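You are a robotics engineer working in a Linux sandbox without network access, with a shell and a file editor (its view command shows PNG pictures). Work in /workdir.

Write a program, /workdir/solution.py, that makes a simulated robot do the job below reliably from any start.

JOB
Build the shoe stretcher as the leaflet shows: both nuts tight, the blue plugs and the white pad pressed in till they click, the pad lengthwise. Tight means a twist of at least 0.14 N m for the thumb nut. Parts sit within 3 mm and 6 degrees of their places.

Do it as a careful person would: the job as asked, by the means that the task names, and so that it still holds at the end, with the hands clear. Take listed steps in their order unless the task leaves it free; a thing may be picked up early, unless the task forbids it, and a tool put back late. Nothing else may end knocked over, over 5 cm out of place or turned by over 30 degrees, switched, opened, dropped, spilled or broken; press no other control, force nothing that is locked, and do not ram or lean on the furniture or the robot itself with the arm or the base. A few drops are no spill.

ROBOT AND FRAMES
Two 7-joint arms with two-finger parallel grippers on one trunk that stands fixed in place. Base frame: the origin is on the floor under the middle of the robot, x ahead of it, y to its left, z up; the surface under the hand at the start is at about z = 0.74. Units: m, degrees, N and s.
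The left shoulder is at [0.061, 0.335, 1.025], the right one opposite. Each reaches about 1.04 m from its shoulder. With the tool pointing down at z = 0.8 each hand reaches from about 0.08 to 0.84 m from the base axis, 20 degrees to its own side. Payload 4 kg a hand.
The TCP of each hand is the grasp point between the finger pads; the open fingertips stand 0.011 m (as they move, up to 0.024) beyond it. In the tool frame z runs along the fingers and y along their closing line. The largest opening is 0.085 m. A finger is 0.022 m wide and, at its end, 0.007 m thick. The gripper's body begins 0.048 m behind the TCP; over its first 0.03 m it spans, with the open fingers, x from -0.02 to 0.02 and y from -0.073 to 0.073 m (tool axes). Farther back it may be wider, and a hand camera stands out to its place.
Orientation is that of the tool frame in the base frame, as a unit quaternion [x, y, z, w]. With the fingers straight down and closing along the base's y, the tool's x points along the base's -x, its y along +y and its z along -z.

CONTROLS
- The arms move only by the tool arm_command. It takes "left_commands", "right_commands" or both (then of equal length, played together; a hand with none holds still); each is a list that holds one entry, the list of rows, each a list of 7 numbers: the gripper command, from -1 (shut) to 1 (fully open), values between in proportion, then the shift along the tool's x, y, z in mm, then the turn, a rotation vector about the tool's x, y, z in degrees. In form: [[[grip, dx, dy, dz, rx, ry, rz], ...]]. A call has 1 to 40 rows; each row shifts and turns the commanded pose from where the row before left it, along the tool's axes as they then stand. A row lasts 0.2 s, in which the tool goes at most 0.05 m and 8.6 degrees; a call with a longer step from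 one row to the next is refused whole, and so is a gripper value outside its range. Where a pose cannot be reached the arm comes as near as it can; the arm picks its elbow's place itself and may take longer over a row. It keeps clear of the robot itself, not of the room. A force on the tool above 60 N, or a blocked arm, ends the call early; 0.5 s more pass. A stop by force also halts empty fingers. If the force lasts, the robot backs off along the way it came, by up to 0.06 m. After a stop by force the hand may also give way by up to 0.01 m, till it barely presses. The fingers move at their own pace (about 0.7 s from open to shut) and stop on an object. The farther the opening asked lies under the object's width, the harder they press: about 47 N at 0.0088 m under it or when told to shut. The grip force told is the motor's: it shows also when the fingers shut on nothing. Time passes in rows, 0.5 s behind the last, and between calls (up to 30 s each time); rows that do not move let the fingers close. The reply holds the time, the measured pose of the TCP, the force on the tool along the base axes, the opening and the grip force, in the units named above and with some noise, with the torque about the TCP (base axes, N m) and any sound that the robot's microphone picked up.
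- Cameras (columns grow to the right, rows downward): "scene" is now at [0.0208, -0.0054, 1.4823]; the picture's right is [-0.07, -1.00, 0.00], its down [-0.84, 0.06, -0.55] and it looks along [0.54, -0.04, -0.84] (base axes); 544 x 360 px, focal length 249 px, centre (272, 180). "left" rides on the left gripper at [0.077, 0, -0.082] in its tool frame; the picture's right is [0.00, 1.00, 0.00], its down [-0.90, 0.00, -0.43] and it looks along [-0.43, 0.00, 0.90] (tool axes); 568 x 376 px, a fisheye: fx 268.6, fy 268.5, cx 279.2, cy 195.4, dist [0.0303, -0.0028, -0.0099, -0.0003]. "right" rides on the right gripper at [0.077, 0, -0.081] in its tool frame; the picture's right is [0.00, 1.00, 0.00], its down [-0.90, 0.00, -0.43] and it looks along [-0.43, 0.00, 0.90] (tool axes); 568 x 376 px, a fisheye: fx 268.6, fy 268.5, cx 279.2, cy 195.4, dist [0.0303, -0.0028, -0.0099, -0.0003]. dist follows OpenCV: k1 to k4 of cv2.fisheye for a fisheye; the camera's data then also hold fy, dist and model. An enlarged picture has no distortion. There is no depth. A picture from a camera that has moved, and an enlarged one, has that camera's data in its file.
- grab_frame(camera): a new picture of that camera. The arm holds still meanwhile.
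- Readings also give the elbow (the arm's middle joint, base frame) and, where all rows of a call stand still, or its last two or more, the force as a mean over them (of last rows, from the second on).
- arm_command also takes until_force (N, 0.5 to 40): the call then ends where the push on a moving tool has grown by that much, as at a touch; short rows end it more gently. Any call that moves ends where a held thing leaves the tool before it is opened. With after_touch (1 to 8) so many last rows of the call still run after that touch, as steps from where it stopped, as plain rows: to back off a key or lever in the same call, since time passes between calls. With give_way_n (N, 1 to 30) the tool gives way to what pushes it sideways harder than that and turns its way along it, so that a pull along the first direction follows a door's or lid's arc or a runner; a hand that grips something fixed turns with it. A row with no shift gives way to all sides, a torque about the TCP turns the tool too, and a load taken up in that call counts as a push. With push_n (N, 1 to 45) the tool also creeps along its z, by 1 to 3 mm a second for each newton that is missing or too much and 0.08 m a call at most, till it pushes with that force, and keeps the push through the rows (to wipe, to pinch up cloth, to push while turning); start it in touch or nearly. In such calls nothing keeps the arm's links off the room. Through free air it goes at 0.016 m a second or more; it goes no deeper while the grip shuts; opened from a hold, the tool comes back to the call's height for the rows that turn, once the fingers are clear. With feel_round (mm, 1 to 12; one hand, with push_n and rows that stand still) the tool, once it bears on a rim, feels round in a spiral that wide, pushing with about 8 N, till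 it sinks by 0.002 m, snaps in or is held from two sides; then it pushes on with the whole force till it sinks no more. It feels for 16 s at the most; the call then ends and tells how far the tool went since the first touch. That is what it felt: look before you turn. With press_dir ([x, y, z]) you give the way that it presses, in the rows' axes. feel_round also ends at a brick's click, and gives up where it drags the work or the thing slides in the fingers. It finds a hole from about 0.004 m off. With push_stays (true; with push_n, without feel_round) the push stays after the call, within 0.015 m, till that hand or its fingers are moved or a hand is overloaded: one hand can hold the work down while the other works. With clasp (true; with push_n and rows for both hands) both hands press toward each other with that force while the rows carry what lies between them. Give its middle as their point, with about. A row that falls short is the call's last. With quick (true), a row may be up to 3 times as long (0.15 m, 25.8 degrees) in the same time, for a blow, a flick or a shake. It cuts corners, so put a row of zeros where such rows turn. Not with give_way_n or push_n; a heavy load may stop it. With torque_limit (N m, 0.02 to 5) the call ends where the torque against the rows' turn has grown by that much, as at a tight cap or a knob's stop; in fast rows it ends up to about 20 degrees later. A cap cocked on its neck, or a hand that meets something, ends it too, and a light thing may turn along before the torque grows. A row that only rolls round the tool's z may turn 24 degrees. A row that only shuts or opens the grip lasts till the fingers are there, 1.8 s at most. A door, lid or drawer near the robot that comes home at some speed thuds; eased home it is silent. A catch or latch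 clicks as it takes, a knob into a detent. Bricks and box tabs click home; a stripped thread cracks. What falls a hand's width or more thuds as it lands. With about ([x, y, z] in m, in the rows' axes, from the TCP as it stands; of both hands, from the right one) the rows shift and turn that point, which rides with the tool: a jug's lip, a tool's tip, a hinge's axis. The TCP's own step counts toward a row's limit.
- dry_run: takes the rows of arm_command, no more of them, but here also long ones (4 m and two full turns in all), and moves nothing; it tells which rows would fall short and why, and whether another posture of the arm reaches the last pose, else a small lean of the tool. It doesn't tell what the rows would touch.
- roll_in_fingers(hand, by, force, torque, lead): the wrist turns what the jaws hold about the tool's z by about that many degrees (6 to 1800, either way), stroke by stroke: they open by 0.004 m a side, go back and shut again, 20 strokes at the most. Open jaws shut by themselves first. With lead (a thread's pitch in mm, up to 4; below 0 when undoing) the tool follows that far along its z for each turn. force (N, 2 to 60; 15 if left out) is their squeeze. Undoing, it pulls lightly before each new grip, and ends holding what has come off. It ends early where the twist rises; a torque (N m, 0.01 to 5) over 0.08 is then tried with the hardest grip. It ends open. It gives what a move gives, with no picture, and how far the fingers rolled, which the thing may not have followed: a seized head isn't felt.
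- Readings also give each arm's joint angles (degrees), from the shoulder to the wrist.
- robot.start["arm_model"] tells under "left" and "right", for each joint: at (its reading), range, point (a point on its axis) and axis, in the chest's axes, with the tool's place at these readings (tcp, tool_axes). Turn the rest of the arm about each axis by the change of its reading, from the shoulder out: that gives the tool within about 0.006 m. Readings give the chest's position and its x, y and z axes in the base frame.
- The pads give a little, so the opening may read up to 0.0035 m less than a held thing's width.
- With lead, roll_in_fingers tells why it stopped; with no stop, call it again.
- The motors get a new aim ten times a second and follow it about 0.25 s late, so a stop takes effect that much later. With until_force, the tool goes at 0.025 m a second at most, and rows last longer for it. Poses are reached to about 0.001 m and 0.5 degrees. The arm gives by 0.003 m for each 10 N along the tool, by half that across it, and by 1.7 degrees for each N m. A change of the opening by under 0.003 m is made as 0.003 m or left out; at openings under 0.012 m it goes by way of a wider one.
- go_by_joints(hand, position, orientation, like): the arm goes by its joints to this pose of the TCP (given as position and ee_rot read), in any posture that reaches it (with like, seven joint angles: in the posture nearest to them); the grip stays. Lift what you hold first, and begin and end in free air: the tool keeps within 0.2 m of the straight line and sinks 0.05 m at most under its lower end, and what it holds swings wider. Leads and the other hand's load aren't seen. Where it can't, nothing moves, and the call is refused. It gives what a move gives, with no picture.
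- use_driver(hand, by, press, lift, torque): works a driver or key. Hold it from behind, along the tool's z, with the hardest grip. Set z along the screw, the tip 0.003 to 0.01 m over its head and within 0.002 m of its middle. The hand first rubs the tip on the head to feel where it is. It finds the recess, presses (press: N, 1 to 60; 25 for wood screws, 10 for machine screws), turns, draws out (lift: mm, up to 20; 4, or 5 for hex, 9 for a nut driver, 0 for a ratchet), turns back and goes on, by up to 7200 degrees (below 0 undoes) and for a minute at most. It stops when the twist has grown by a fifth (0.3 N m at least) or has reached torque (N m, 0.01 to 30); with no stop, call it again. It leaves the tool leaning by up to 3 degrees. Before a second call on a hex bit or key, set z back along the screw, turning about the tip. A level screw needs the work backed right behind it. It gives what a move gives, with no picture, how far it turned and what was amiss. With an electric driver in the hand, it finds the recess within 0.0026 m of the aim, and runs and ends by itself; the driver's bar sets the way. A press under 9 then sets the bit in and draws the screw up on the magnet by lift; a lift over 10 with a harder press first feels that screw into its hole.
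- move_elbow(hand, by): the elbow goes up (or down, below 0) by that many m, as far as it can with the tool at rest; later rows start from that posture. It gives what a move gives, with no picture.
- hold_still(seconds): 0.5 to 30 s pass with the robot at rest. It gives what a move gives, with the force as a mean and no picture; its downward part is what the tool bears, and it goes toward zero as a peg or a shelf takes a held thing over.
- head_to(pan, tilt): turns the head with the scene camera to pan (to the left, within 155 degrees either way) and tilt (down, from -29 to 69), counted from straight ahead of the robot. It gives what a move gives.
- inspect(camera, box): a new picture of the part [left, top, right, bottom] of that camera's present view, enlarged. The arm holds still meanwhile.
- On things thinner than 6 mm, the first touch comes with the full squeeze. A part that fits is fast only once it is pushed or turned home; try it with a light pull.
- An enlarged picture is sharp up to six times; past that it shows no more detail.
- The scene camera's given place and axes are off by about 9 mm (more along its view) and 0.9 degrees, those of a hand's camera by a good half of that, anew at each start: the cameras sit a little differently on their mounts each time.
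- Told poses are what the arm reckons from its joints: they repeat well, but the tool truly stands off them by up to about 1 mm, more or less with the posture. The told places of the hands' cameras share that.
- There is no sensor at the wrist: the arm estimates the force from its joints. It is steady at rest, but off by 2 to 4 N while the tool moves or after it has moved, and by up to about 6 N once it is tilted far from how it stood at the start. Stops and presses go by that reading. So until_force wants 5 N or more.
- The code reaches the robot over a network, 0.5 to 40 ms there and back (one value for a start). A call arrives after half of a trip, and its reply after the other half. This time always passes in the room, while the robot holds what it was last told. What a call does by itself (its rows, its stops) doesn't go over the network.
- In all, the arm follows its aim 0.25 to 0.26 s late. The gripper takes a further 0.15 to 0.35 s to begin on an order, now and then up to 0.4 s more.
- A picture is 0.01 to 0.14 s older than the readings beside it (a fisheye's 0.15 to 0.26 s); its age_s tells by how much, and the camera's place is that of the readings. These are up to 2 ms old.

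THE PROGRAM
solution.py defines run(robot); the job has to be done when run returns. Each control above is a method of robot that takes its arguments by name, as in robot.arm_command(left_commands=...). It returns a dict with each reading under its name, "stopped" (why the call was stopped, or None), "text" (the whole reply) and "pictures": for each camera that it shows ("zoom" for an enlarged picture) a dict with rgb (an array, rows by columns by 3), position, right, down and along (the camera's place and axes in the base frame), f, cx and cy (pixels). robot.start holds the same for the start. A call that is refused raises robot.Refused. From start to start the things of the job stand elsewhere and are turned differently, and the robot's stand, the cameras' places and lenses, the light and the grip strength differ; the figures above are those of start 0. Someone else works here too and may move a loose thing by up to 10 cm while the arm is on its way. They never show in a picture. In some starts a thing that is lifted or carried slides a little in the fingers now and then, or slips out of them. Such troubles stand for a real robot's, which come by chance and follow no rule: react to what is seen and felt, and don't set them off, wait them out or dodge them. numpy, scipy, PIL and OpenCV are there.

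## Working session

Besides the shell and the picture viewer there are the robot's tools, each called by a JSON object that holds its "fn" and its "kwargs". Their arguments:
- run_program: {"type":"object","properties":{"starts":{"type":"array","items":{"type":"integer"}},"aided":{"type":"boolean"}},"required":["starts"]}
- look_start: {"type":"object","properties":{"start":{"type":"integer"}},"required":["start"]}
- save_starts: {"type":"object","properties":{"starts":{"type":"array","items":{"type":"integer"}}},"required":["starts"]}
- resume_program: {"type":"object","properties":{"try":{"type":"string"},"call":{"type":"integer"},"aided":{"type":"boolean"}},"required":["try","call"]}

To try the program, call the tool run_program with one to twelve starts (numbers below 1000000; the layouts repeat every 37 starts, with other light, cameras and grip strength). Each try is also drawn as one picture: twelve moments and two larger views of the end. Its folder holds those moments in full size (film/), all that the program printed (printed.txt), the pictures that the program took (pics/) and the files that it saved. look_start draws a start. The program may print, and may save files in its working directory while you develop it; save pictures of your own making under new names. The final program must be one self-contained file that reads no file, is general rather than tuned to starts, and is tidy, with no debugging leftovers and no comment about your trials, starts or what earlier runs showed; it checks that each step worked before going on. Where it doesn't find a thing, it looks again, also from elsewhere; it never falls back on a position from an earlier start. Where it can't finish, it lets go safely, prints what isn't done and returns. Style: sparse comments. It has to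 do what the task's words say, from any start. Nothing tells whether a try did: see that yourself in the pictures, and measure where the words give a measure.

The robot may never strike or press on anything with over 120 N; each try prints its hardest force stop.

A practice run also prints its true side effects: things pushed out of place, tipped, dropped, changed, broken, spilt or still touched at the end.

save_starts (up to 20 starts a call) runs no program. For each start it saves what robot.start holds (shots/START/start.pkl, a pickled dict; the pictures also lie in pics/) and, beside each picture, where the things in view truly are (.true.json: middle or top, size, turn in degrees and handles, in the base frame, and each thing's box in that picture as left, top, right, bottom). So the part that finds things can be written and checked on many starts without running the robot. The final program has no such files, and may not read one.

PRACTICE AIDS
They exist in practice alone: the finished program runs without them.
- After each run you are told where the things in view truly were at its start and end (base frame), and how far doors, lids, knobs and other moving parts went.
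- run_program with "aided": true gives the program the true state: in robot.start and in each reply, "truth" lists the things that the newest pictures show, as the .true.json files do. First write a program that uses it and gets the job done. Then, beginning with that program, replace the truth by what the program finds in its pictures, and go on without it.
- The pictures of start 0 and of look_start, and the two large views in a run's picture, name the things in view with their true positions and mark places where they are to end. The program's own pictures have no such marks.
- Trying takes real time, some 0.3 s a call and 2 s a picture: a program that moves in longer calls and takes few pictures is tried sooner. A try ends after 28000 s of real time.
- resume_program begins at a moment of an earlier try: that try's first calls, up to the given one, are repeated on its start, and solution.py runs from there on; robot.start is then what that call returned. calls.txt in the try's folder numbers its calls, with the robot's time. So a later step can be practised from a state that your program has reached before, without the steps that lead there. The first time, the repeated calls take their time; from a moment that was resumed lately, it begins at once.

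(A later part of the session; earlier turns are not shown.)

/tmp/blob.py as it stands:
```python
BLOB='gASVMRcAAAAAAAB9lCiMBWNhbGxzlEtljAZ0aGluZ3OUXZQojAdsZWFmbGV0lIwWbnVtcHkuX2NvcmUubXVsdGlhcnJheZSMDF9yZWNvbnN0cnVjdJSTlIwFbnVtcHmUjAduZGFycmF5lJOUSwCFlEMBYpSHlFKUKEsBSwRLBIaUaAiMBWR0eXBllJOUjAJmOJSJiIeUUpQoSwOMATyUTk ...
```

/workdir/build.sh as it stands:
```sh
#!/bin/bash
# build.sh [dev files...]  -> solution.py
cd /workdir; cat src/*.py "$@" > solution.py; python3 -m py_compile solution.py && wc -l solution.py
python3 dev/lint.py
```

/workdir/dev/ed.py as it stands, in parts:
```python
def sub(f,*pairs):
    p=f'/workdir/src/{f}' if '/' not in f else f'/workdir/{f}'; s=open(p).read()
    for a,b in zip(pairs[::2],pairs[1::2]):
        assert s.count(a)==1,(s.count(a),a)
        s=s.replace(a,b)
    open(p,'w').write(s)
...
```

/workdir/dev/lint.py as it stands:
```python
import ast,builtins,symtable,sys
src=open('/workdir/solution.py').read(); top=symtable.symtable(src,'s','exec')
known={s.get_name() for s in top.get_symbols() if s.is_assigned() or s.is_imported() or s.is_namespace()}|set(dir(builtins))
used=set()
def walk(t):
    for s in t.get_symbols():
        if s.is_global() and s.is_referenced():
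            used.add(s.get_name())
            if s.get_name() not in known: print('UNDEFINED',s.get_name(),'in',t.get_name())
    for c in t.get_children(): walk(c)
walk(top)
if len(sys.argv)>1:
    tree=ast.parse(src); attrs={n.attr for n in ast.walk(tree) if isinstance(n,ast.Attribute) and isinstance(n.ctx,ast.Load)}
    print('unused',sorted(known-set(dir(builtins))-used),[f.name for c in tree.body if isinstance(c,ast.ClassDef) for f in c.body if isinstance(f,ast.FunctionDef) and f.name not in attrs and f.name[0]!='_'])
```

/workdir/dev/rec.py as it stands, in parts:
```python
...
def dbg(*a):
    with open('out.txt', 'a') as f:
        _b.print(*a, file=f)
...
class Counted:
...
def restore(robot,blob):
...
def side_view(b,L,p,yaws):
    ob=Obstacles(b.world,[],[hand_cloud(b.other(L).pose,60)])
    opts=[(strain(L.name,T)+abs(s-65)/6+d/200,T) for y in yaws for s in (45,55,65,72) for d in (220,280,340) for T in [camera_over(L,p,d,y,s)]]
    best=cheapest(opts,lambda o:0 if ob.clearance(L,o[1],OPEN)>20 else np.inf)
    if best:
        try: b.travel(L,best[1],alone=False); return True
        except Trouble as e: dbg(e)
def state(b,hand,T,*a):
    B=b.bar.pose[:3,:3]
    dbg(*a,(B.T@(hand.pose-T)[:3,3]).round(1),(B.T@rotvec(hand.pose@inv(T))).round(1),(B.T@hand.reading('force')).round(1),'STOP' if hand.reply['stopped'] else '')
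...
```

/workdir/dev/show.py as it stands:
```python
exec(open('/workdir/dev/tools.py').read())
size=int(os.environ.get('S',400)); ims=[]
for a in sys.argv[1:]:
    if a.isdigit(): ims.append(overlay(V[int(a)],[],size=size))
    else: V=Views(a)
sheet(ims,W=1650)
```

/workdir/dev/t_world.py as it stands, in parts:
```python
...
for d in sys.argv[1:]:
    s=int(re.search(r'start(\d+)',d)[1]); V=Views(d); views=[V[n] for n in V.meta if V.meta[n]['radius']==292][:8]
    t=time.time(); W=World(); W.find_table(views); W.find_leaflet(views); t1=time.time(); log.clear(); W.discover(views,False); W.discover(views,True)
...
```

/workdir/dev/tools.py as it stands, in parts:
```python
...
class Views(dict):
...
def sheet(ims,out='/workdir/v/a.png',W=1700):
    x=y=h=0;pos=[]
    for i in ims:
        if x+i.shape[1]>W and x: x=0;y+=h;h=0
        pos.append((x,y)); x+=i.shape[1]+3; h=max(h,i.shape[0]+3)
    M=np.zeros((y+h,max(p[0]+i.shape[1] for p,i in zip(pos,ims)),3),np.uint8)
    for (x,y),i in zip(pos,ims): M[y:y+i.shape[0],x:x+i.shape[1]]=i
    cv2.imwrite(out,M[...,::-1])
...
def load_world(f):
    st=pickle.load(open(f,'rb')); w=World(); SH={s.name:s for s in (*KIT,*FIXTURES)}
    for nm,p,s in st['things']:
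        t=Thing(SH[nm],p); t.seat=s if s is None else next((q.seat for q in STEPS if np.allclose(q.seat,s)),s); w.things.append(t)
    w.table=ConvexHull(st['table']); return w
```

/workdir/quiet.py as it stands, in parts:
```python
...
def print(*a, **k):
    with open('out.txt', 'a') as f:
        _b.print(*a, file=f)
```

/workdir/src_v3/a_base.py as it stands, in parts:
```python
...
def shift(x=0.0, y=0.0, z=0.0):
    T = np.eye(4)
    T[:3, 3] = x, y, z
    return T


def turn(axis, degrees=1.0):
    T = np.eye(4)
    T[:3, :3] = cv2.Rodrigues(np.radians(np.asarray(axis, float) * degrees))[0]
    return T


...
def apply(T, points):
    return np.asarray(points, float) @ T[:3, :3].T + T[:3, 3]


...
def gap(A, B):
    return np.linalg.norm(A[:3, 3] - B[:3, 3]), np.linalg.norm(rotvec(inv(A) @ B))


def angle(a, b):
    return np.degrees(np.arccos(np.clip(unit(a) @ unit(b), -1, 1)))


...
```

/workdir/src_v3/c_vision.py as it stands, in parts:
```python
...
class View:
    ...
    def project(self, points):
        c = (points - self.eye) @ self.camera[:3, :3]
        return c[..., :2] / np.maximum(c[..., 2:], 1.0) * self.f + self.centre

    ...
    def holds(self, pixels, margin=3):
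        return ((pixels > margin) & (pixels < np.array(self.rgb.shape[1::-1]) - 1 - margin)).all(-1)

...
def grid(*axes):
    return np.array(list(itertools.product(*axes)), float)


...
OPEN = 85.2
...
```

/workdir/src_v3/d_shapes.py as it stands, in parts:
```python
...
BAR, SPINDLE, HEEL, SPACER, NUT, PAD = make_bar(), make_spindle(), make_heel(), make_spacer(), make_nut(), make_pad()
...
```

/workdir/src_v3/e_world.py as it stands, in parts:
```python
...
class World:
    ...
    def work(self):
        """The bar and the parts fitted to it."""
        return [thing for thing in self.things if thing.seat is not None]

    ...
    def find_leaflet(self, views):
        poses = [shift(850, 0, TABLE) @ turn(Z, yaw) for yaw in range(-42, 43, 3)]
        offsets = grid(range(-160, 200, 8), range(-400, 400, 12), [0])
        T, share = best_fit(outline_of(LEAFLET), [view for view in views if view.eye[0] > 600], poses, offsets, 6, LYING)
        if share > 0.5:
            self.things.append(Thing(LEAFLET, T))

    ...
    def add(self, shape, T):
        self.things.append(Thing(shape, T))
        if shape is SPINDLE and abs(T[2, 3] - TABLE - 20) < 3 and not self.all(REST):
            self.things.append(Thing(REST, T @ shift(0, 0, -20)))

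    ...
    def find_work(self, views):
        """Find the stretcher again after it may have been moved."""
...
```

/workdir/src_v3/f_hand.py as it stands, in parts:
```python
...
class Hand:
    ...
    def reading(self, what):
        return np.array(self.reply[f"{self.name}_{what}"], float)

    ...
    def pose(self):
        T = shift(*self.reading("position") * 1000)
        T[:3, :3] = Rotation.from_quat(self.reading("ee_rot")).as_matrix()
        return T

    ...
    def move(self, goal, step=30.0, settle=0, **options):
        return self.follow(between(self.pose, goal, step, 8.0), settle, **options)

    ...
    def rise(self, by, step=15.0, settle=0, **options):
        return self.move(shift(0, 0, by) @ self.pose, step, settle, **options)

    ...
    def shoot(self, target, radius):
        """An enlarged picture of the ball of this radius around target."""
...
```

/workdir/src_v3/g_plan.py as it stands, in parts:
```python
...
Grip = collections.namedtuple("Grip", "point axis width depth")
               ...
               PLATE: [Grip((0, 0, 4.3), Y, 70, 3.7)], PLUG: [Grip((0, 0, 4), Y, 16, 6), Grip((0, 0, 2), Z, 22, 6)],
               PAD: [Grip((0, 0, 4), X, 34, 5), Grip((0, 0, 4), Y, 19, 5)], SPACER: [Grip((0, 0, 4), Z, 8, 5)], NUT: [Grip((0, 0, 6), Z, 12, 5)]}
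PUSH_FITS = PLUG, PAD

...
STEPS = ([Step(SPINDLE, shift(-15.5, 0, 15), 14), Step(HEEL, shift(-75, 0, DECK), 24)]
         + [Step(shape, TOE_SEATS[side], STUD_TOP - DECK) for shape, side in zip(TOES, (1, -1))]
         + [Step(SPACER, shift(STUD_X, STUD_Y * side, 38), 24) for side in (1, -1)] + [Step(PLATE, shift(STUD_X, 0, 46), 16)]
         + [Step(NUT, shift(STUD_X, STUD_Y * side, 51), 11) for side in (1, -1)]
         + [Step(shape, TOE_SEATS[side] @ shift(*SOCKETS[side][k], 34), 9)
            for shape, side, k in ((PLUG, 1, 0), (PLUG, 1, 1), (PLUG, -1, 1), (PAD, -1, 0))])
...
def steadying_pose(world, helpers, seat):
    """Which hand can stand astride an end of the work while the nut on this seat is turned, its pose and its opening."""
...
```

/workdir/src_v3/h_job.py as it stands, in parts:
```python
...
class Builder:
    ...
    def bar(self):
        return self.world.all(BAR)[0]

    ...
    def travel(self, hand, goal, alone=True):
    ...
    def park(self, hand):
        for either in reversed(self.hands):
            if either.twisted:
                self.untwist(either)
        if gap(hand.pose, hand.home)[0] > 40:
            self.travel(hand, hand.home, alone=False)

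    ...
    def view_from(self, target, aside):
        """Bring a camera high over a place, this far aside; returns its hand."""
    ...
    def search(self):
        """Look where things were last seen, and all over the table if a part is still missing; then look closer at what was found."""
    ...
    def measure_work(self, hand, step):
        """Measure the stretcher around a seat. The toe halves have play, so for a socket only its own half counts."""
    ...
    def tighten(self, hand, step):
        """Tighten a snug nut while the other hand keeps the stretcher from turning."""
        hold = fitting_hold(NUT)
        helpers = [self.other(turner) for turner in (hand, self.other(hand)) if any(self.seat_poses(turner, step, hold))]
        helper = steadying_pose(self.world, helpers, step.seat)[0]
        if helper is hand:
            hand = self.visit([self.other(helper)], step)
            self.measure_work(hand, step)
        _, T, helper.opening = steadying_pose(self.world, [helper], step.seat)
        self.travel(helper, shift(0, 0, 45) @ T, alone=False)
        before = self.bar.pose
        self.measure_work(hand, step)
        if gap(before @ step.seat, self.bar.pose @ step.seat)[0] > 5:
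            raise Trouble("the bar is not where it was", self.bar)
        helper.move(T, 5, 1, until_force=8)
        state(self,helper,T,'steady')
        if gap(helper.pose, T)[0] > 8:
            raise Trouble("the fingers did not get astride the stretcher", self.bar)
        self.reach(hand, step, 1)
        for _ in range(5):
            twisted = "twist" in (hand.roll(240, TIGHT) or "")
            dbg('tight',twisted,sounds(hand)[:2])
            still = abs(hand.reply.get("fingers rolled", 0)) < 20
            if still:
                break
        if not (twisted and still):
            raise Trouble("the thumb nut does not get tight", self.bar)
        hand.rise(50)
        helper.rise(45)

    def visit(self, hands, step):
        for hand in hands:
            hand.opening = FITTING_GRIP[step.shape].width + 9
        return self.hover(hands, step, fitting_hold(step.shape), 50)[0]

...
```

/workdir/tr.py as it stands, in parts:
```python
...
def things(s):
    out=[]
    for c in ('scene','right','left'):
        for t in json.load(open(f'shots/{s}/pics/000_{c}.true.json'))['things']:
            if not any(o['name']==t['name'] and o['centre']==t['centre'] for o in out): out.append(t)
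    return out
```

```bash
cd /workdir; grep -l -E "^steady \[[^]]* [78]\.[0-9 ]\]" runs/04[26]_start*/out.txt; cat > /tmp/q.py <<'E'
exec(open('/workdir/dev/tools.py').read())
import re,types
for d in sorted(glob.glob('runs/04[26]_start*')):
    if not os.path.exists(d+'/ck_8.pkl'): continue
    W=load_world(d+'/ck_8.pkl'); txt=open(d+'/out.txt').read()
    m=re.search(r'travel (\w+) [^\n]*\n(?:work[^\n]*\n)(?:find_work[^\n]*\n)?steady (\[[^]]*\])',txt)
    h=types.SimpleNamespace(name=m[1]); _,T,o=steadying_pose(W,[h],STEPS[7].seat)
    print(d,m[1],m[2],'opening',o,'lean',round(angle(T[:3,2],-Z)),T[:3,3].round(),(T[:3,3]-309*T[:3,2]).round())
E
python3 /tmp/q.py; ls runs/046_start78/film; sed -n 280,292p runs/046_start78/calls.txt
```

```text
runs/042_start5/out.txt
runs/042_start6/out.txt
runs/046_start78/out.txt
runs/042_start11 right [ 0.2 -0.2 -0.5] opening 64 lean 28 [ 376. -179.  781.] [ 376. -324. 1054.]
runs/042_start13 left [-0.3  0.1  0.7] opening 43 lean 28 [448. 168. 787.] [ 476.  310. 1060.]
runs/042_start17 right [-0.4 -0.2  0.6] opening 43 lean 28 [454. -40. 788.] [ 480. -182. 1060.]
runs/042_start2 right [ 0.3  0.7 -0.4] opening 43 lean 28 [482. -67. 788.] [ 484. -212. 1060.]
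runs/042_start5 right [0.4 0.2 7.8] opening 43 lean 28 [ 460. -146.  787.] [ 463. -291. 1060.]
runs/042_start6 right [0.2 0.5 7.4] opening 43 lean 28 [486. -96. 788.] [ 488. -241. 1061.]
runs/042_start7 right [-0.   0.7  0.1] opening 64 lean 28 [402. -75. 781.] [ 401. -220. 1054.]
runs/046_start10 right [ 0.1  0.2 -0.7] opening 43 lean 28 [531. -71. 788.] [ 532. -216. 1060.]
runs/046_start3 right [ 0.  -0.9 -0.2] opening 43 lean 28 [ 403. -168.  787.] [ 401. -313. 1060.]
runs/046_start54 right [-0.5  0.8  0.1] opening 43 lean 28 [455. -38. 787.] [ 483. -180. 1060.]
runs/046_start55 right [-0.1  0.6 -0.3] opening 64 lean 28 [ 389. -178.  780.] [ 386. -323. 1053.]
runs/046_start6 right [-0.1  0.   0.6] opening 43 lean 28 [484. -98. 787.] [ 487. -243. 1060.]
runs/046_start78 right [ 0.9 -0.5  7.8] opening 43 lean 28 [480. -95. 787.] [ 454. -238. 1060.]
runs/046_start82 right [-0.2 -0.   0. ] opening 64 lean 28 [ 386. -101.  781.] [ 384. -247. 1053.]
runs/046_start9 right [ 0.4 -0.4  0.3] opening 64 lean 28 [ 375. -153.  781.] [ 372. -298. 1054.]
00_0s.png
01_35s.png
02_91s.png
03_141s.png
04_200s.png
05_266s.png
06_376s.png
07_472s.png
08_749s.png
09_1114s.png
10_1237s.png
11_1412s.png
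280 750.8 s inspect
281 756.9 s arm_command
282 756.9 s inspect
283 760.0 s arm_command
284 761.1 s arm_command
285 763.0 s arm_command
286 777.8 s roll_in_fingers
287 789.5 s roll_in_fingers
288 790.8 s arm_command
289 792.1 s arm_command
290 797.4 s arm_command
291 801.2 s arm_command
292 801.2 s inspect
```

```bash
cd /workdir; cat resume.sh dev/from.py; cat > dev/x_steady.py <<'E'
def run(robot):
    b=restore(Counted(robot),BLOB); L,R=b.hands; step=STEPS[7]
    b.park(R); b.visit([L],step); b.measure_work(L,step)
    _,T,R.opening=steadying_pose(b.world,[R],step.seat)
    p=apply(b.bar.pose,[180,15,31]); L.opening=OPEN
    b.view_from(p,0*X).shoot(p,70)
    b.park(R); L.opening=OPEN
    side_view(b,L,p,range(-60,31,15))
    b.travel(R,shift(0,0,45)@T,alone=False) if R.__setattr__('opening',43) is None else 0
    L.shoot(p,70)
    R.move(T,5,1,until_force=8); state(b,R,T,'steady'); dbg(R.reading('torque'))
    L.shoot(p,70); R.shoot(p,60); R.shoot(p,300)
    R.rise(45)
E
./resume.sh runs/046_start78 8 dev/x_steady.py
```

```text
#!/bin/bash
# resume.sh RUNDIR TAG body.py : body defines run(robot) and may use restore(Counted(robot),BLOB)
cd /workdir; echo "BLOB='$(base64 -w0 $1/ck_$2.pkl)'" > /tmp/blob.py; ./build.sh dev/rec.py /tmp/blob.py $3; grep "checkpoint $2 " $1/out.txt || true
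def run(robot):
    b=restore(Counted(robot),BLOB)
    if not b.world.work: b.insist(b.place_bar)
    for k in range(len(b.world.work)-1,globals().get('UPTO',13)):
        checkpoint(b,k); b.insist(b.fit,STEPS[k])
    b.stand_clear()
2067 solution.py
== checkpoint 8 call 289 1374s
```

{"fn": "resume_program", "kwargs": {"try": "046_start78", "call": 289}}

```text
start 78: the program ran to its end; ended at 836 s after 15 calls; force stops 0; side effects: none; picture: runs/047_start78/film.png
truly, at the start (base frame, m): stretcher bar middle [0.406, 0.012, 0.771], turned -170.0 degrees; stretcher spindle middle [0.616, 0.05, 0.76], turned -90.0 degrees; left toe half middle [0.68, -0.276, 0.757], turned -90.0 degrees; right toe half middle [0.609, -0.225, 0.757], turned -77.0 degrees; heel block middle [0.714, 0.069, 0.763], turned -2.0 degrees; link plate middle [0.813, 0.195, 0.742], turned 22.0 degrees; spacer ring middle [0.695, 0.15, 0.744], turned 145.0 degrees; spacer ring middle [0.738, 0.178, 0.744], turned -15.0 degrees; thumb nut middle [0.436, 0.315, 0.746], turned -68.0 degrees; thumb nut middle [0.589, 0.333, 0.746], turned 100.0 degrees; pressure plug middle [0.832, -0.426, 0.748], turned -37.0 degrees; pressure plug middle [0.422, -0.171, 0.748], turned -119.0 degrees; pressure plug middle [0.767, -0.333, 0.748], turned -72.0 degrees; instep pad middle [0.705, -0.12, 0.752], turned -75.0 degrees
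truly, at the end (base frame, m): stretcher bar middle [0.498, 0.096, 0.771], turned -105.0 degrees; stretcher spindle middle [0.502, 0.109, 0.755], turned -105.0 degrees; left toe half middle [0.492, -0.038, 0.761], turned -104.0 degrees; right toe half middle [0.438, -0.024, 0.761], turned -105.0 degrees; heel block middle [0.518, 0.172, 0.767], turned -106.0 degrees; link plate middle [0.481, 0.033, 0.788], turned -105.0 degrees; spacer ring middle [0.504, 0.027, 0.782], turned 6.0 degrees; spacer ring middle [0.458, 0.04, 0.782], turned -170.0 degrees; thumb nut middle [0.436, 0.315, 0.746], turned -68.0 degrees; thumb nut middle [0.504, 0.027, 0.797], turned -76.0 degrees; pressure plug middle [0.832, -0.426, 0.748], turned -37.0 degrees; pressure plug middle [0.422, -0.171, 0.748], turned -119.0 degrees; pressure plug middle [0.767, -0.333, 0.748], turned -72.0 degrees; instep pad middle [0.705, -0.12, 0.752], turned -75.0 degrees
```

```bash
cd /workdir; grep -v travel runs/047_start78/out.txt; S=540 python3 dev/show.py runs/047_start78 2 4 5
```

```text
work 1 [1.8, -3.0, -0.0, 0.0, -0.0, -4.3] 0.86
steady [-0.5 -0.2  7.6] [-0.3  0.3  0.2] [-0.1  0.4  2.8] STOP
[-0.02  0.2   0.05]
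```

View /workdir/v/a.png

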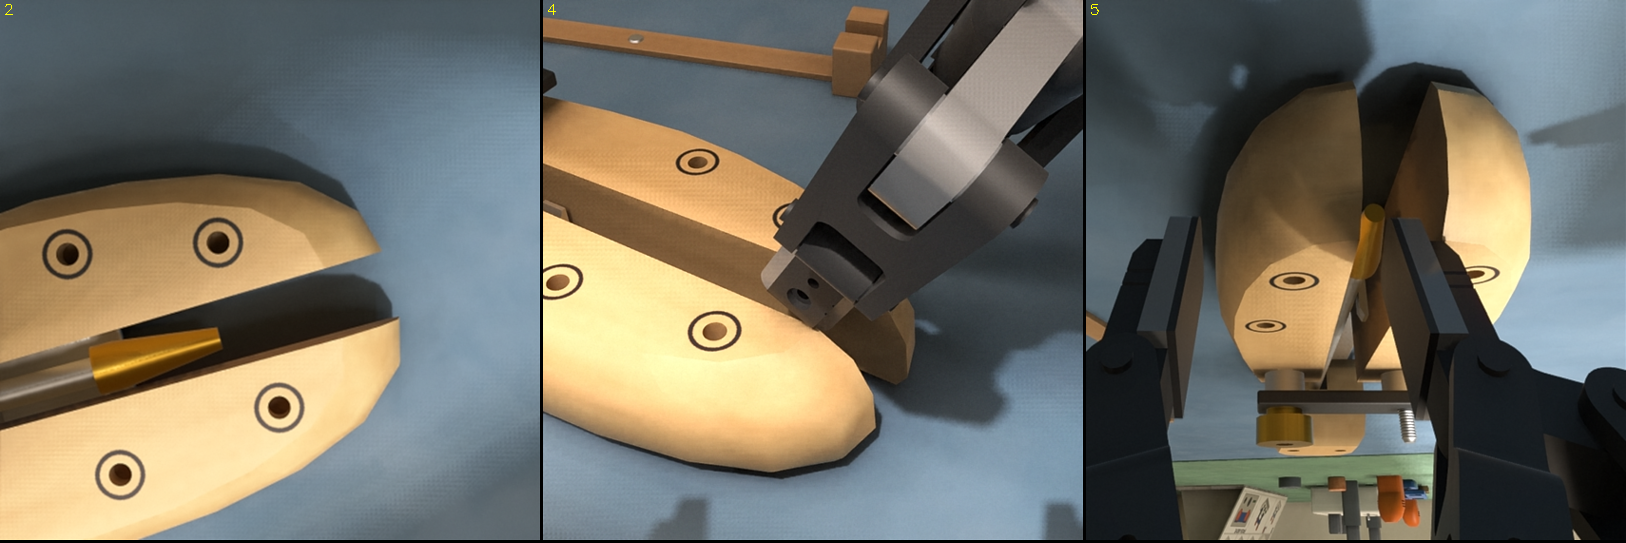

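```bash
cd /workdir && cat > /tmp/e.py <<'E'
exec(open('/workdir/dev/ed.py').read())
sub('h_job.py','if gap(helper.pose, T)[0] > 8:','if gap(helper.pose, T)[0] > 10:')
sub('g_plan.py',''' SPACER: [Grip((0, 0, 4), Z, 8, 5)], NUT: [Grip((0, 0, 6), Z, 12, 5)]}''',''' SPACER: [Grip((0, 0, 4), Z, 8, 5)],
               NUT: [Grip((0, 0, 6), Z, 12, 5), Grip((0, 0, 5), Y, 21.5, 6)]}''')
E
python3 /tmp/e.py; ./build.sh dev/rec.py
cat > /tmp/q.py <<'E'
exec(open('/workdir/dev/tools.py').read())
import re
ims=[];done=set()
for d in sorted(glob.glob('runs/04[256]_start*')+glob.glob('runs/011_start*'),reverse=True):
    s=int(re.search(r'start(\d+)',d)[1])
    if s%37 in done: continue
    done.add(s%37); V=Views(d); views=[V[n] for n in V.meta if V.meta[n]['radius']==292][:8]
    W=World(); W.find_leaflet(views); T=W.things[0].pose@turn(Y,-np.degrees(np.arctan2(265,96)))
    P=apply(T,grid((5,90),(-200,-70),[0])); v=max(views,key=lambda v:v.holds(v.project(P)).sum()-np.linalg.norm(v.eye-P.mean(0))/1000)
    A,B=np.meshgrid(np.arange(-60,-210,-.4),np.arange(95,0,-.4)); u=v.project(apply(T,np.stack([B,A,0*A],-1))).astype(np.float32)
    im=cv2.remap(v.rgb,u,None,cv2.INTER_CUBIC); cv2.putText(im,str(s),(3,20),0,.7,(255,0,0),2); ims.append(im)
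sheet(ims,W=1520)
E
python3 /tmp/q.py; TUMBLE=1 DROP=0.006 timeout 400 python3 dev/mock.py 13 | cut -c1-200
```

```text
2054 solution.py
The shoe stretcher is built.
13 193s calls 565 rows 5363 pics 167 fitted 13 ['dropped stretcher bar', 'dropped right toe half', 'dropped spacer ring', 'unreachable left call 279', 'unreachable left call 280', 'dropped thumb nut',
```

View /workdir/v/a.png

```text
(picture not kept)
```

```bash
cd /workdir; ./build.sh dev/rec.py
```

```text
2054 solution.py
```

{"fn": "run_program", "kwargs": {"starts": [0,12,14,15,53,19,38,17]}}

```text
start 0: the program ran to its end; ended at 1451 s after 527 calls; force stops 0; side effects: none; picture: runs/048_start0/film.png
truly, at the start (base frame, m): stretcher bar middle [0.427, 0.01, 0.771], turned -33.0 degrees; stretcher spindle middle [0.616, 0.0, 0.76], turned -90.0 degrees; left toe half middle [0.661, -0.275, 0.757], turned -86.0 degrees; right toe half middle [0.499, -0.352, 0.757], turned -93.0 degrees; heel block middle [0.822, 0.349, 0.763], turned 174.0 degrees; link plate middle [0.769, 0.158, 0.742], turned 4.0 degrees; spacer ring middle [0.72, 0.289, 0.744], turned -63.0 degrees; spacer ring middle [0.406, 0.332, 0.744], turned -111.0 degrees; thumb nut middle [0.402, 0.406, 0.746], turned 115.0 degrees; thumb nut middle [0.56, 0.142, 0.746], turned 176.0 degrees; pressure plug middle [0.777, -0.454, 0.748], turned -48.0 degrees; pressure plug middle [0.572, -0.223, 0.748], turned -42.0 degrees; pressure plug middle [0.565, -0.364, 0.748], turned -120.0 degrees; instep pad middle [0.761, -0.145, 0.752], turned -87.0 degrees
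truly, at the end (base frame, m): stretcher bar middle [0.41, 0.024, 0.771], turned -93.0 degrees; stretcher spindle middle [0.411, 0.038, 0.755], turned -93.0 degrees; left toe half middle [0.433, -0.108, 0.761], turned -91.0 degrees; right toe half middle [0.377, -0.105, 0.761], turned -93.0 degrees; heel block middle [0.415, 0.102, 0.767], turned -93.0 degrees; link plate middle [0.407, -0.041, 0.788], turned 87.0 degrees; spacer ring middle [0.431, -0.042, 0.782], turned 174.0 degrees; spacer ring middle [0.383, -0.04, 0.782], turned 108.0 degrees; thumb nut middle [0.383, -0.04, 0.797], turned -147.0 degrees; thumb nut middle [0.431, -0.042, 0.797], turned 35.0 degrees; pressure plug middle [0.381, -0.148, 0.781], turned 70.0 degrees; pressure plug middle [0.435, -0.108, 0.78], turned 72.0 degrees; pressure plug middle [0.426, -0.146, 0.78], turned 94.0 degrees; instep pad middle [0.377, -0.103, 0.781], turned -94.0 degrees
The shoe stretcher is built.

start 12: the program ran to its end; ended at 1521 s after 498 calls; force stops 0; side effects: none; picture: runs/048_start12/film.png
truly, at the start (base frame, m): stretcher bar middle [0.532, -0.018, 0.771], turned -93.0 degrees; stretcher spindle middle [0.616, 0.0, 0.76], turned -90.0 degrees; left toe half middle [0.633, -0.356, 0.757], turned -86.0 degrees; right toe half middle [0.531, -0.277, 0.757], turned -66.0 degrees; heel block middle [0.71, -0.137, 0.763], turned 77.0 degrees; link plate middle [0.761, 0.157, 0.742], turned 3.0 degrees; spacer ring middle [0.454, 0.16, 0.744], turned 89.0 degrees; spacer ring middle [0.356, 0.009, 0.744], turned 41.0 degrees; thumb nut middle [0.714, 0.137, 0.746], turned -137.0 degrees; thumb nut middle [0.646, 0.438, 0.746], turned 65.0 degrees; pressure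 plug middle [0.443, -0.441, 0.748], turned -152.0 degrees; pressure plug middle [0.732, -0.327, 0.748], turned -83.0 degrees; pressure plug middle [0.69, -0.224, 0.748], turned 2.0 degrees; instep pad middle [0.399, -0.371, 0.752], turned -29.0 degrees
truly, at the end (base frame, m): stretcher bar middle [0.427, -0.132, 0.771], turned 70.0 degrees; stretcher spindle middle [0.422, -0.147, 0.755], turned 70.0 degrees; left toe half middle [0.445, 0.0, 0.761], turned 70.0 degrees; right toe half middle [0.497, -0.018, 0.761], turned 70.0 degrees; heel block middle [0.401, -0.205, 0.767], turned 72.0 degrees; link plate middle [0.448, -0.071, 0.788], turned 70.0 degrees; spacer ring middle [0.426, -0.063, 0.782], turned 136.0 degrees; spacer ring middle [0.471, -0.079, 0.782], turned -177.0 degrees; thumb nut middle [0.471, -0.079, 0.797], turned 55.0 degrees; thumb nut middle [0.426, -0.063, 0.797], turned 62.0 degrees; pressure plug middle [0.505, 0.024, 0.78], turned -121.0 degrees; pressure plug middle [0.463, 0.034, 0.78], turned -143.0 degrees; pressure plug middle [0.443, 0.001, 0.78], turned -146.0 degrees; instep pad middle [0.496, -0.019, 0.781], turned 71.0 degrees
The shoe stretcher is built.

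start 14: the program ran to its end; ended at 1318 s after 440 calls; force stops 0; side effects: none; picture: runs/048_start14/film.png
truly, at the start (base frame, m): stretcher bar middle [0.785, -0.004, 0.771], turned -99.0 degrees; stretcher spindle middle [0.616, -0.05, 0.76], turned -90.0 degrees; left toe half middle [0.736, -0.288, 0.757], turned -71.0 degrees; right toe half middle [0.59, -0.363, 0.757], turned -79.0 degrees; heel block middle [0.448, 0.301, 0.763], turned 149.0 degrees; link plate middle [0.577, 0.185, 0.742], turned -14.0 degrees; spacer ring middle [0.551, -0.049, 0.744], turned 116.0 degrees; spacer ring middle [0.523, 0.291, 0.744], turned 80.0 degrees; thumb nut middle [0.701, 0.127, 0.746], turned 77.0 degrees; thumb nut middle [0.677, 0.319, 0.746], turned 170.0 degrees; pressure plug middle [0.444, -0.399, 0.748], turned 174.0 degrees; pressure plug middle [0.704, -0.597, 0.748], turned 14.0 degrees; pressure plug middle [0.56, -0.208, 0.748], turned 178.0 degrees; instep pad middle [0.764, -0.617, 0.752], turned -60.0 degrees
truly, at the end (base frame, m): stretcher bar middle [0.417, 0.031, 0.771], turned -92.0 degrees; stretcher spindle middle [0.418, 0.045, 0.755], turned -92.0 degrees; left toe half middle [0.44, -0.1, 0.761], turned -92.0 degrees; right toe half middle [0.384, -0.099, 0.761], turned -93.0 degrees; heel block middle [0.42, 0.11, 0.767], turned -92.0 degrees; link plate middle [0.415, -0.034, 0.788], turned 88.0 degrees; spacer ring middle [0.439, -0.034, 0.782], turned 5.0 degrees; spacer ring middle [0.391, -0.033, 0.782], turned -42.0 degrees; thumb nut middle [0.391, -0.033, 0.797], turned 133.0 degrees; thumb nut middle [0.439, -0.035, 0.797], turned 6.0 degrees; pressure plug middle [0.433, -0.138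, 0.78], turned 71.0 degrees; pressure plug middle [0.388, -0.141, 0.78], turned 71.0 degrees; pressure plug middle [0.443, -0.1, 0.78], turned 98.0 degrees; instep pad middle [0.385, -0.097, 0.781], turned -94.0 degrees
The shoe stretcher is built.

start 15: the program ran to its end; ended at 1392 s after 477 calls; force stops 0; side effects: none; picture: runs/048_start15/film.png
truly, at the start (base frame, m): stretcher bar middle [0.469, -0.143, 0.771], turned 130.0 degrees; stretcher spindle middle [0.716, 0.0, 0.76], turned -90.0 degrees; left toe half middle [0.786, -0.358, 0.757], turned -87.0 degrees; right toe half middle [0.715, -0.323, 0.757], turned -98.0 degrees; heel block middle [0.627, 0.151, 0.763], turned 16.0 degrees; link plate middle [0.68, 0.314, 0.742], turned -24.0 degrees; spacer ring middle [0.457, 0.303, 0.744], turned -74.0 degrees; spacer ring middle [0.636, -0.06, 0.744], turned -138.0 degrees; thumb nut middle [0.81, 0.144, 0.746], turned 150.0 degrees; thumb nut middle [0.746, 0.3, 0.746], turned -160.0 degrees; pressure plug middle [0.542, -0.465, 0.748], turned 159.0 degrees; pressure plug middle [0.838, -0.486, 0.748], turned -154.0 degrees; pressure plug middle [0.598, -0.327, 0.748], turned -123.0 degrees; instep pad middle [0.903, -0.21, 0.752], turned 96.0 degrees
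truly, at the end (base frame, m): stretcher bar middle [0.488, -0.049, 0.771], turned 88.0 degrees; stretcher spindle middle [0.487, -0.064, 0.755], turned 88.0 degrees; left toe half middle [0.463, 0.083, 0.761], turned 90.0 degrees; right toe half middle [0.519, 0.081, 0.761], turned 89.0 degrees; heel block middle [0.486, -0.127, 0.767], turned 90.0 degrees; link plate middle [0.49, 0.016, 0.788], turned -92.0 degrees; spacer ring middle [0.514, 0.016, 0.782], turned -70.0 degrees; spacer ring middle [0.466, 0.017, 0.782], turned -129.0 degrees; thumb nut middle [0.514, 0.015, 0.797], turned -180.0 degrees; thumb nut middle [0.466, 0.017, 0.797], turned 47.0 degrees; pressure plug middle [0.46, 0.083, 0.78], turned -138.0 degrees; pressure plug middle [0.513, 0.123, 0.78], turned -138.0 degrees; pressure plug middle [0.469, 0.121, 0.78], turned -140.0 degrees; instep pad middle [0.518, 0.079, 0.781], turned -92.0 degrees
The shoe stretcher is built.

start 53: the program ran to its end; ended at 1705 s after 655 calls; force stops 0; side effects: none; picture: runs/048_start53/film.png
truly, at the start (base frame, m): stretcher bar middle [0.585, 0.02, 0.771], turned -120.0 degrees; stretcher spindle middle [0.716, 0.05, 0.76], turned -90.0 degrees; left toe half middle [0.781, -0.28, 0.757], turned -90.0 degrees; right toe half middle [0.701, -0.245, 0.757], turned -90.0 degrees; heel block middle [0.63, 0.422, 0.763], turned 124.0 degrees; link plate middle [0.852, 0.261, 0.742], turned -29.0 degrees; spacer ring middle [0.742, 0.422, 0.744], turned 162.0 degrees; spacer ring middle [0.829, 0.146, 0.744], turned -126.0 degrees; thumb nut middle [0.774, 0.47, 0.746], turned -85.0 degrees; thumb nut middle [0.634, 0.308, 0.746], turned -42.0 degrees; pressure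 plug middle [0.545, -0.273, 0.748], turned 90.0 degrees; pressure plug middle [0.846, -0.378, 0.748], turned -73.0 degrees; pressure plug middle [0.552, -0.233, 0.748], turned 87.0 degrees; instep pad middle [0.6, -0.501, 0.752], turned 173.0 degrees
truly, at the end (base frame, m): stretcher bar middle [0.493, 0.107, 0.771], turned -99.0 degrees; stretcher spindle middle [0.495, 0.122, 0.755], turned -99.0 degrees; left toe half middle [0.501, -0.027, 0.761], turned -97.0 degrees; right toe half middle [0.446, -0.018, 0.761], turned -98.0 degrees; heel block middle [0.505, 0.184, 0.767], turned -99.0 degrees; link plate middle [0.482, 0.043, 0.788], turned 82.0 degrees; spacer ring middle [0.506, 0.039, 0.782], turned -76.0 degrees; spacer ring middle [0.458, 0.047, 0.782], turned 104.0 degrees; thumb nut middle [0.459, 0.046, 0.797], turned 72.0 degrees; thumb nut middle [0.506, 0.039, 0.797], turned 164.0 degrees; pressure plug middle [0.491, -0.064, 0.78], turned 164.0 degrees; pressure plug middle [0.447, -0.06, 0.78], turned 27.0 degrees; pressure plug middle [0.504, -0.028, 0.78], turned 94.0 degrees; instep pad middle [0.447, -0.016, 0.781], turned -98.0 degrees
The shoe stretcher is built.

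start 19: the program ran to its end; ended at 1470 s after 524 calls; force stops 0; side effects: none; picture: runs/048_start19/film.png
truly, at the start (base frame, m): stretcher bar middle [0.43, -0.01, 0.771], turned -114.0 degrees; stretcher spindle middle [0.616, 0.05, 0.76], turned -90.0 degrees; left toe half middle [0.771, -0.197, 0.757], turned -118.0 degrees; right toe half middle [0.558, -0.168, 0.757], turned -91.0 degrees; heel block middle [0.781, 0.06, 0.763], turned -20.0 degrees; link plate middle [0.576, 0.301, 0.742], turned -12.0 degrees; spacer ring middle [0.573, 0.518, 0.744], turned -35.0 degrees; spacer ring middle [0.752, 0.31, 0.744], turned 40.0 degrees; thumb nut middle [0.705, 0.095, 0.746], turned -43.0 degrees; thumb nut middle [0.697, 0.199, 0.746], turned -169.0 degrees; pressure plug middle [0.427, -0.35, 0.748], turned -169.0 degrees; pressure plug middle [0.52, -0.462, 0.748], turned 124.0 degrees; pressure plug middle [0.517, -0.291, 0.748], turned 156.0 degrees; instep pad middle [0.624, -0.297, 0.752], turned -62.0 degrees
truly, at the end (base frame, m): stretcher bar middle [0.4, 0.021, 0.771], turned -95.0 degrees; stretcher spindle middle [0.401, 0.035, 0.755], turned -94.0 degrees; left toe half middle [0.418, -0.111, 0.761], turned -93.0 degrees; right toe half middle [0.362, -0.107, 0.761], turned -94.0 degrees; heel block middle [0.405, 0.099, 0.767], turned -95.0 degrees; link plate middle [0.395, -0.043, 0.788], turned -95.0 degrees; spacer ring middle [0.418, -0.045, 0.782], turned -177.0 degrees; spacer ring middle [0.371, -0.041, 0.782], turned -115.0 degrees; thumb nut middle [0.371, -0.041, 0.797], turned 77.0 degrees; thumb nut middle [0.418, -0.045, 0.797], turned 36.0 degrees; pressure plug middle [0.41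, -0.149, 0.78], turned 53.0 degrees; pressure plug middle [0.365, -0.15, 0.781], turned 97.0 degrees; pressure plug middle [0.42, -0.111, 0.781], turned 93.0 degrees; instep pad middle [0.362, -0.105, 0.781], turned -95.0 degrees
The shoe stretcher is built.

start 38: the program ran to its end; ended at 1464 s after 505 calls; force stops 0; side effects: none; picture: runs/048_start38/film.png
truly, at the start (base frame, m): stretcher bar middle [0.455, -0.162, 0.771], turned 78.0 degrees; stretcher spindle middle [0.666, 0.15, 0.76], turned -90.0 degrees; left toe half middle [0.697, -0.171, 0.757], turned -83.0 degrees; right toe half middle [0.597, -0.192, 0.757], turned -95.0 degrees; heel block middle [0.763, 0.142, 0.763], turned -1.0 degrees; link plate middle [0.79, 0.328, 0.742], turned 4.0 degrees; spacer ring middle [0.502, 0.269, 0.744], turned -92.0 degrees; spacer ring middle [0.636, 0.587, 0.744], turned 27.0 degrees; thumb nut middle [0.464, 0.45, 0.746], turned 155.0 degrees; thumb nut middle [0.711, 0.251, 0.746], turned -159.0 degrees; pressure plug middle [0.568, -0.023, 0.748], turned -135.0 degrees; pressure plug middle [0.89, -0.306, 0.748], turned -43.0 degrees; pressure plug middle [0.818, -0.31, 0.748], turned 57.0 degrees; instep pad middle [0.774, -0.167, 0.752], turned -53.0 degrees
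truly, at the end (base frame, m): stretcher bar middle [0.432, -0.077, 0.771], turned 87.0 degrees; stretcher spindle middle [0.431, -0.092, 0.755], turned 87.0 degrees; left toe half middle [0.41, 0.055, 0.761], turned 89.0 degrees; right toe half middle [0.467, 0.053, 0.761], turned 86.0 degrees; heel block middle [0.428, -0.155, 0.767], turned 89.0 degrees; link plate middle [0.436, -0.012, 0.788], turned 87.0 degrees; spacer ring middle [0.412, -0.01, 0.782], turned -25.0 degrees; spacer ring middle [0.46, -0.013, 0.782], turned 64.0 degrees; thumb nut middle [0.46, -0.013, 0.797], turned 164.0 degrees; thumb nut middle [0.412, -0.011, 0.797], turned -148.0 degrees; pressure plug middle [0.407, 0.056, 0.781], turned -130.0 degrees; pressure plug middle [0.416, 0.093, 0.78], turned -130.0 degrees; pressure plug middle [0.463, 0.095, 0.78], turned 124.0 degrees; instep pad middle [0.466, 0.051, 0.781], turned 86.0 degrees
The shoe stretcher is built.

start 17: the program ran to its end; ended at 1575 s after 556 calls; force stops 0; side effects: none; picture: runs/048_start17/film.png
truly, at the start (base frame, m): stretcher bar middle [0.382, 0.074, 0.771], turned -59.0 degrees; stretcher spindle middle [0.616, 0.1, 0.76], turned -90.0 degrees; left toe half middle [0.705, -0.235, 0.757], turned -93.0 degrees; right toe half middle [0.616, -0.255, 0.757], turned -85.0 degrees; heel block middle [0.688, 0.554, 0.763], turned 132.0 degrees; link plate middle [0.766, 0.343, 0.742], turned -24.0 degrees; spacer ring middle [0.353, 0.439, 0.744], turned -75.0 degrees; spacer ring middle [0.699, 0.457, 0.744], turned -37.0 degrees; thumb nut middle [0.46, 0.279, 0.746], turned 31.0 degrees; thumb nut middle [0.571, 0.353, 0.746], turned -58.0 degrees; pressure plug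 middle [0.583, -0.432, 0.748], turned -141.0 degrees; pressure plug middle [0.359, -0.131, 0.748], turned 144.0 degrees; pressure plug middle [0.699, -0.04, 0.748], turned -162.0 degrees; instep pad middle [0.492, -0.242, 0.752], turned 81.0 degrees
truly, at the end (base frame, m): stretcher bar middle [0.391, 0.077, 0.771], turned -58.0 degrees; stretcher spindle middle [0.383, 0.089, 0.755], turned -58.0 degrees; left toe half middle [0.482, -0.021, 0.761], turned -58.0 degrees; right toe half middle [0.434, -0.05, 0.761], turned -60.0 degrees; heel block middle [0.349, 0.144, 0.767], turned -58.0 degrees; link plate middle [0.425, 0.021, 0.788], turned -58.0 degrees; spacer ring middle [0.404, 0.009, 0.782], turned 114.0 degrees; spacer ring middle [0.444, 0.034, 0.782], turned -81.0 degrees; thumb nut middle [0.404, 0.009, 0.797], turned -137.0 degrees; thumb nut middle [0.445, 0.034, 0.797], turned 126.0 degrees; pressure plug middle [0.485, -0.019, 0.78], turned 95.0 degrees; pressure plug middle [0.498, -0.056, 0.78], turned 64.0 degrees; pressure plug middle [0.461, -0.083, 0.78], turned 52.0 degrees; instep pad middle [0.434, -0.048, 0.781], turned -61.0 degrees
The shoe stretcher is built.
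```

```bash
cd /workdir; rm -rf src_v4; cp -r src src_v4; for d in runs/048_start*; do echo "#### $d offers $(awk '/^== checkpoint/{printf "%d ", n; n=0} /^aimed/{n++} END{print n}' $d/out.txt) snaps $(grep -c 'heard.*snap' $d/out.txt) tight $(grep '^tight' $d/out.txt | sed -E "s/tight (.).*rolled: ([-0-9]+).*/\1\2/" | tr '\n' ' ')"; grep -E "TROUBLE|>> STOP|untwist|thud|crack|leant" $d/out.txt | grep -v "left the tool" | cut -c1-170; done; cat runs/048_start0/printed.txt
```

```text
#### runs/048_start0 offers 0 0 1 1 4 1 2 1 3 2 1 1 1 1 1 snaps 8 tight T41 T1 T21 T2 
!! TROUBLE 1 the left toe half has tilted in the fingers 140
#### runs/048_start12 offers 0 0 1 1 1 1 1 1 1 3 1 1 1 1 1 snaps 8 tight T41 T2 T21 T2 
!! TROUBLE 1 the stretcher bar slipped out of the fingers 38
!! TROUBLE 2 the stretcher bar slipped out of the fingers 55
!! TROUBLE 1 the spacer ring is not where it was 217
#### runs/048_start14 offers 0 0 1 1 1 1 1 1 3 1 1 1 1 1 1 snaps 8 tight T44 T2 T40 T2 
#### runs/048_start15 offers 0 0 1 1 1 1 1 1 1 1 1 1 1 1 1 snaps 8 tight T41 T2 T41 T2 
!! TROUBLE 1 the heel block slipped out of the fingers 77
!! TROUBLE 1 the right toe half lies otherwise than thought 162
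#### runs/048_start17 offers 0 0 1 1 1 1 1 2 6 2 1 1 1 1 1 snaps 8 tight T21 T1 T11 
!! TROUBLE 1 the spacer ring slipped out of the fingers 173
   >> STOP right 177 stopped in row 18 (right hand): the arm was blocked (arm near the robot's body); the commanded pose is now the measured one
!! TROUBLE 2 the right arm was stopped on its way 177
   >> untwist right True
   >> untwist right True
!! TROUBLE 3 the right arm fell short 183
   >> untwist right True
#### runs/048_start19 offers 0 0 1 2 4 1 1 1 1 1 1 1 1 1 1 snaps 8 tight T41 T2 T41 T1 
!! TROUBLE 1 the left toe half has tilted in the fingers 164
#### runs/048_start38 offers 0 0 1 1 1 1 1 1 1 3 1 1 1 1 1 snaps 8 tight T41 T2 T41 T2 
!! TROUBLE 1 the fingers missed the pressure plug 349
!! TROUBLE 2 the pressure plug is not where it was 361
#### runs/048_start53 offers 0 0 1 1 5 1 1 1 1 2 2 1 4 1 1 snaps 8 tight T41 T1 T41 T2 
!! TROUBLE 1 the left toe half has tilted in the fingers 133
!! TROUBLE 1 the pressure plug slipped out of the fingers 429
!! TROUBLE 1 the fingers missed the pressure plug 511
!! TROUBLE 2 the fingers missed the pressure plug 526
!! TROUBLE 3 the fingers missed the pressure plug 541
!! TROUBLE 4 the pressure plug slipped out of the fingers 578
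The shoe stretcher is built.
```

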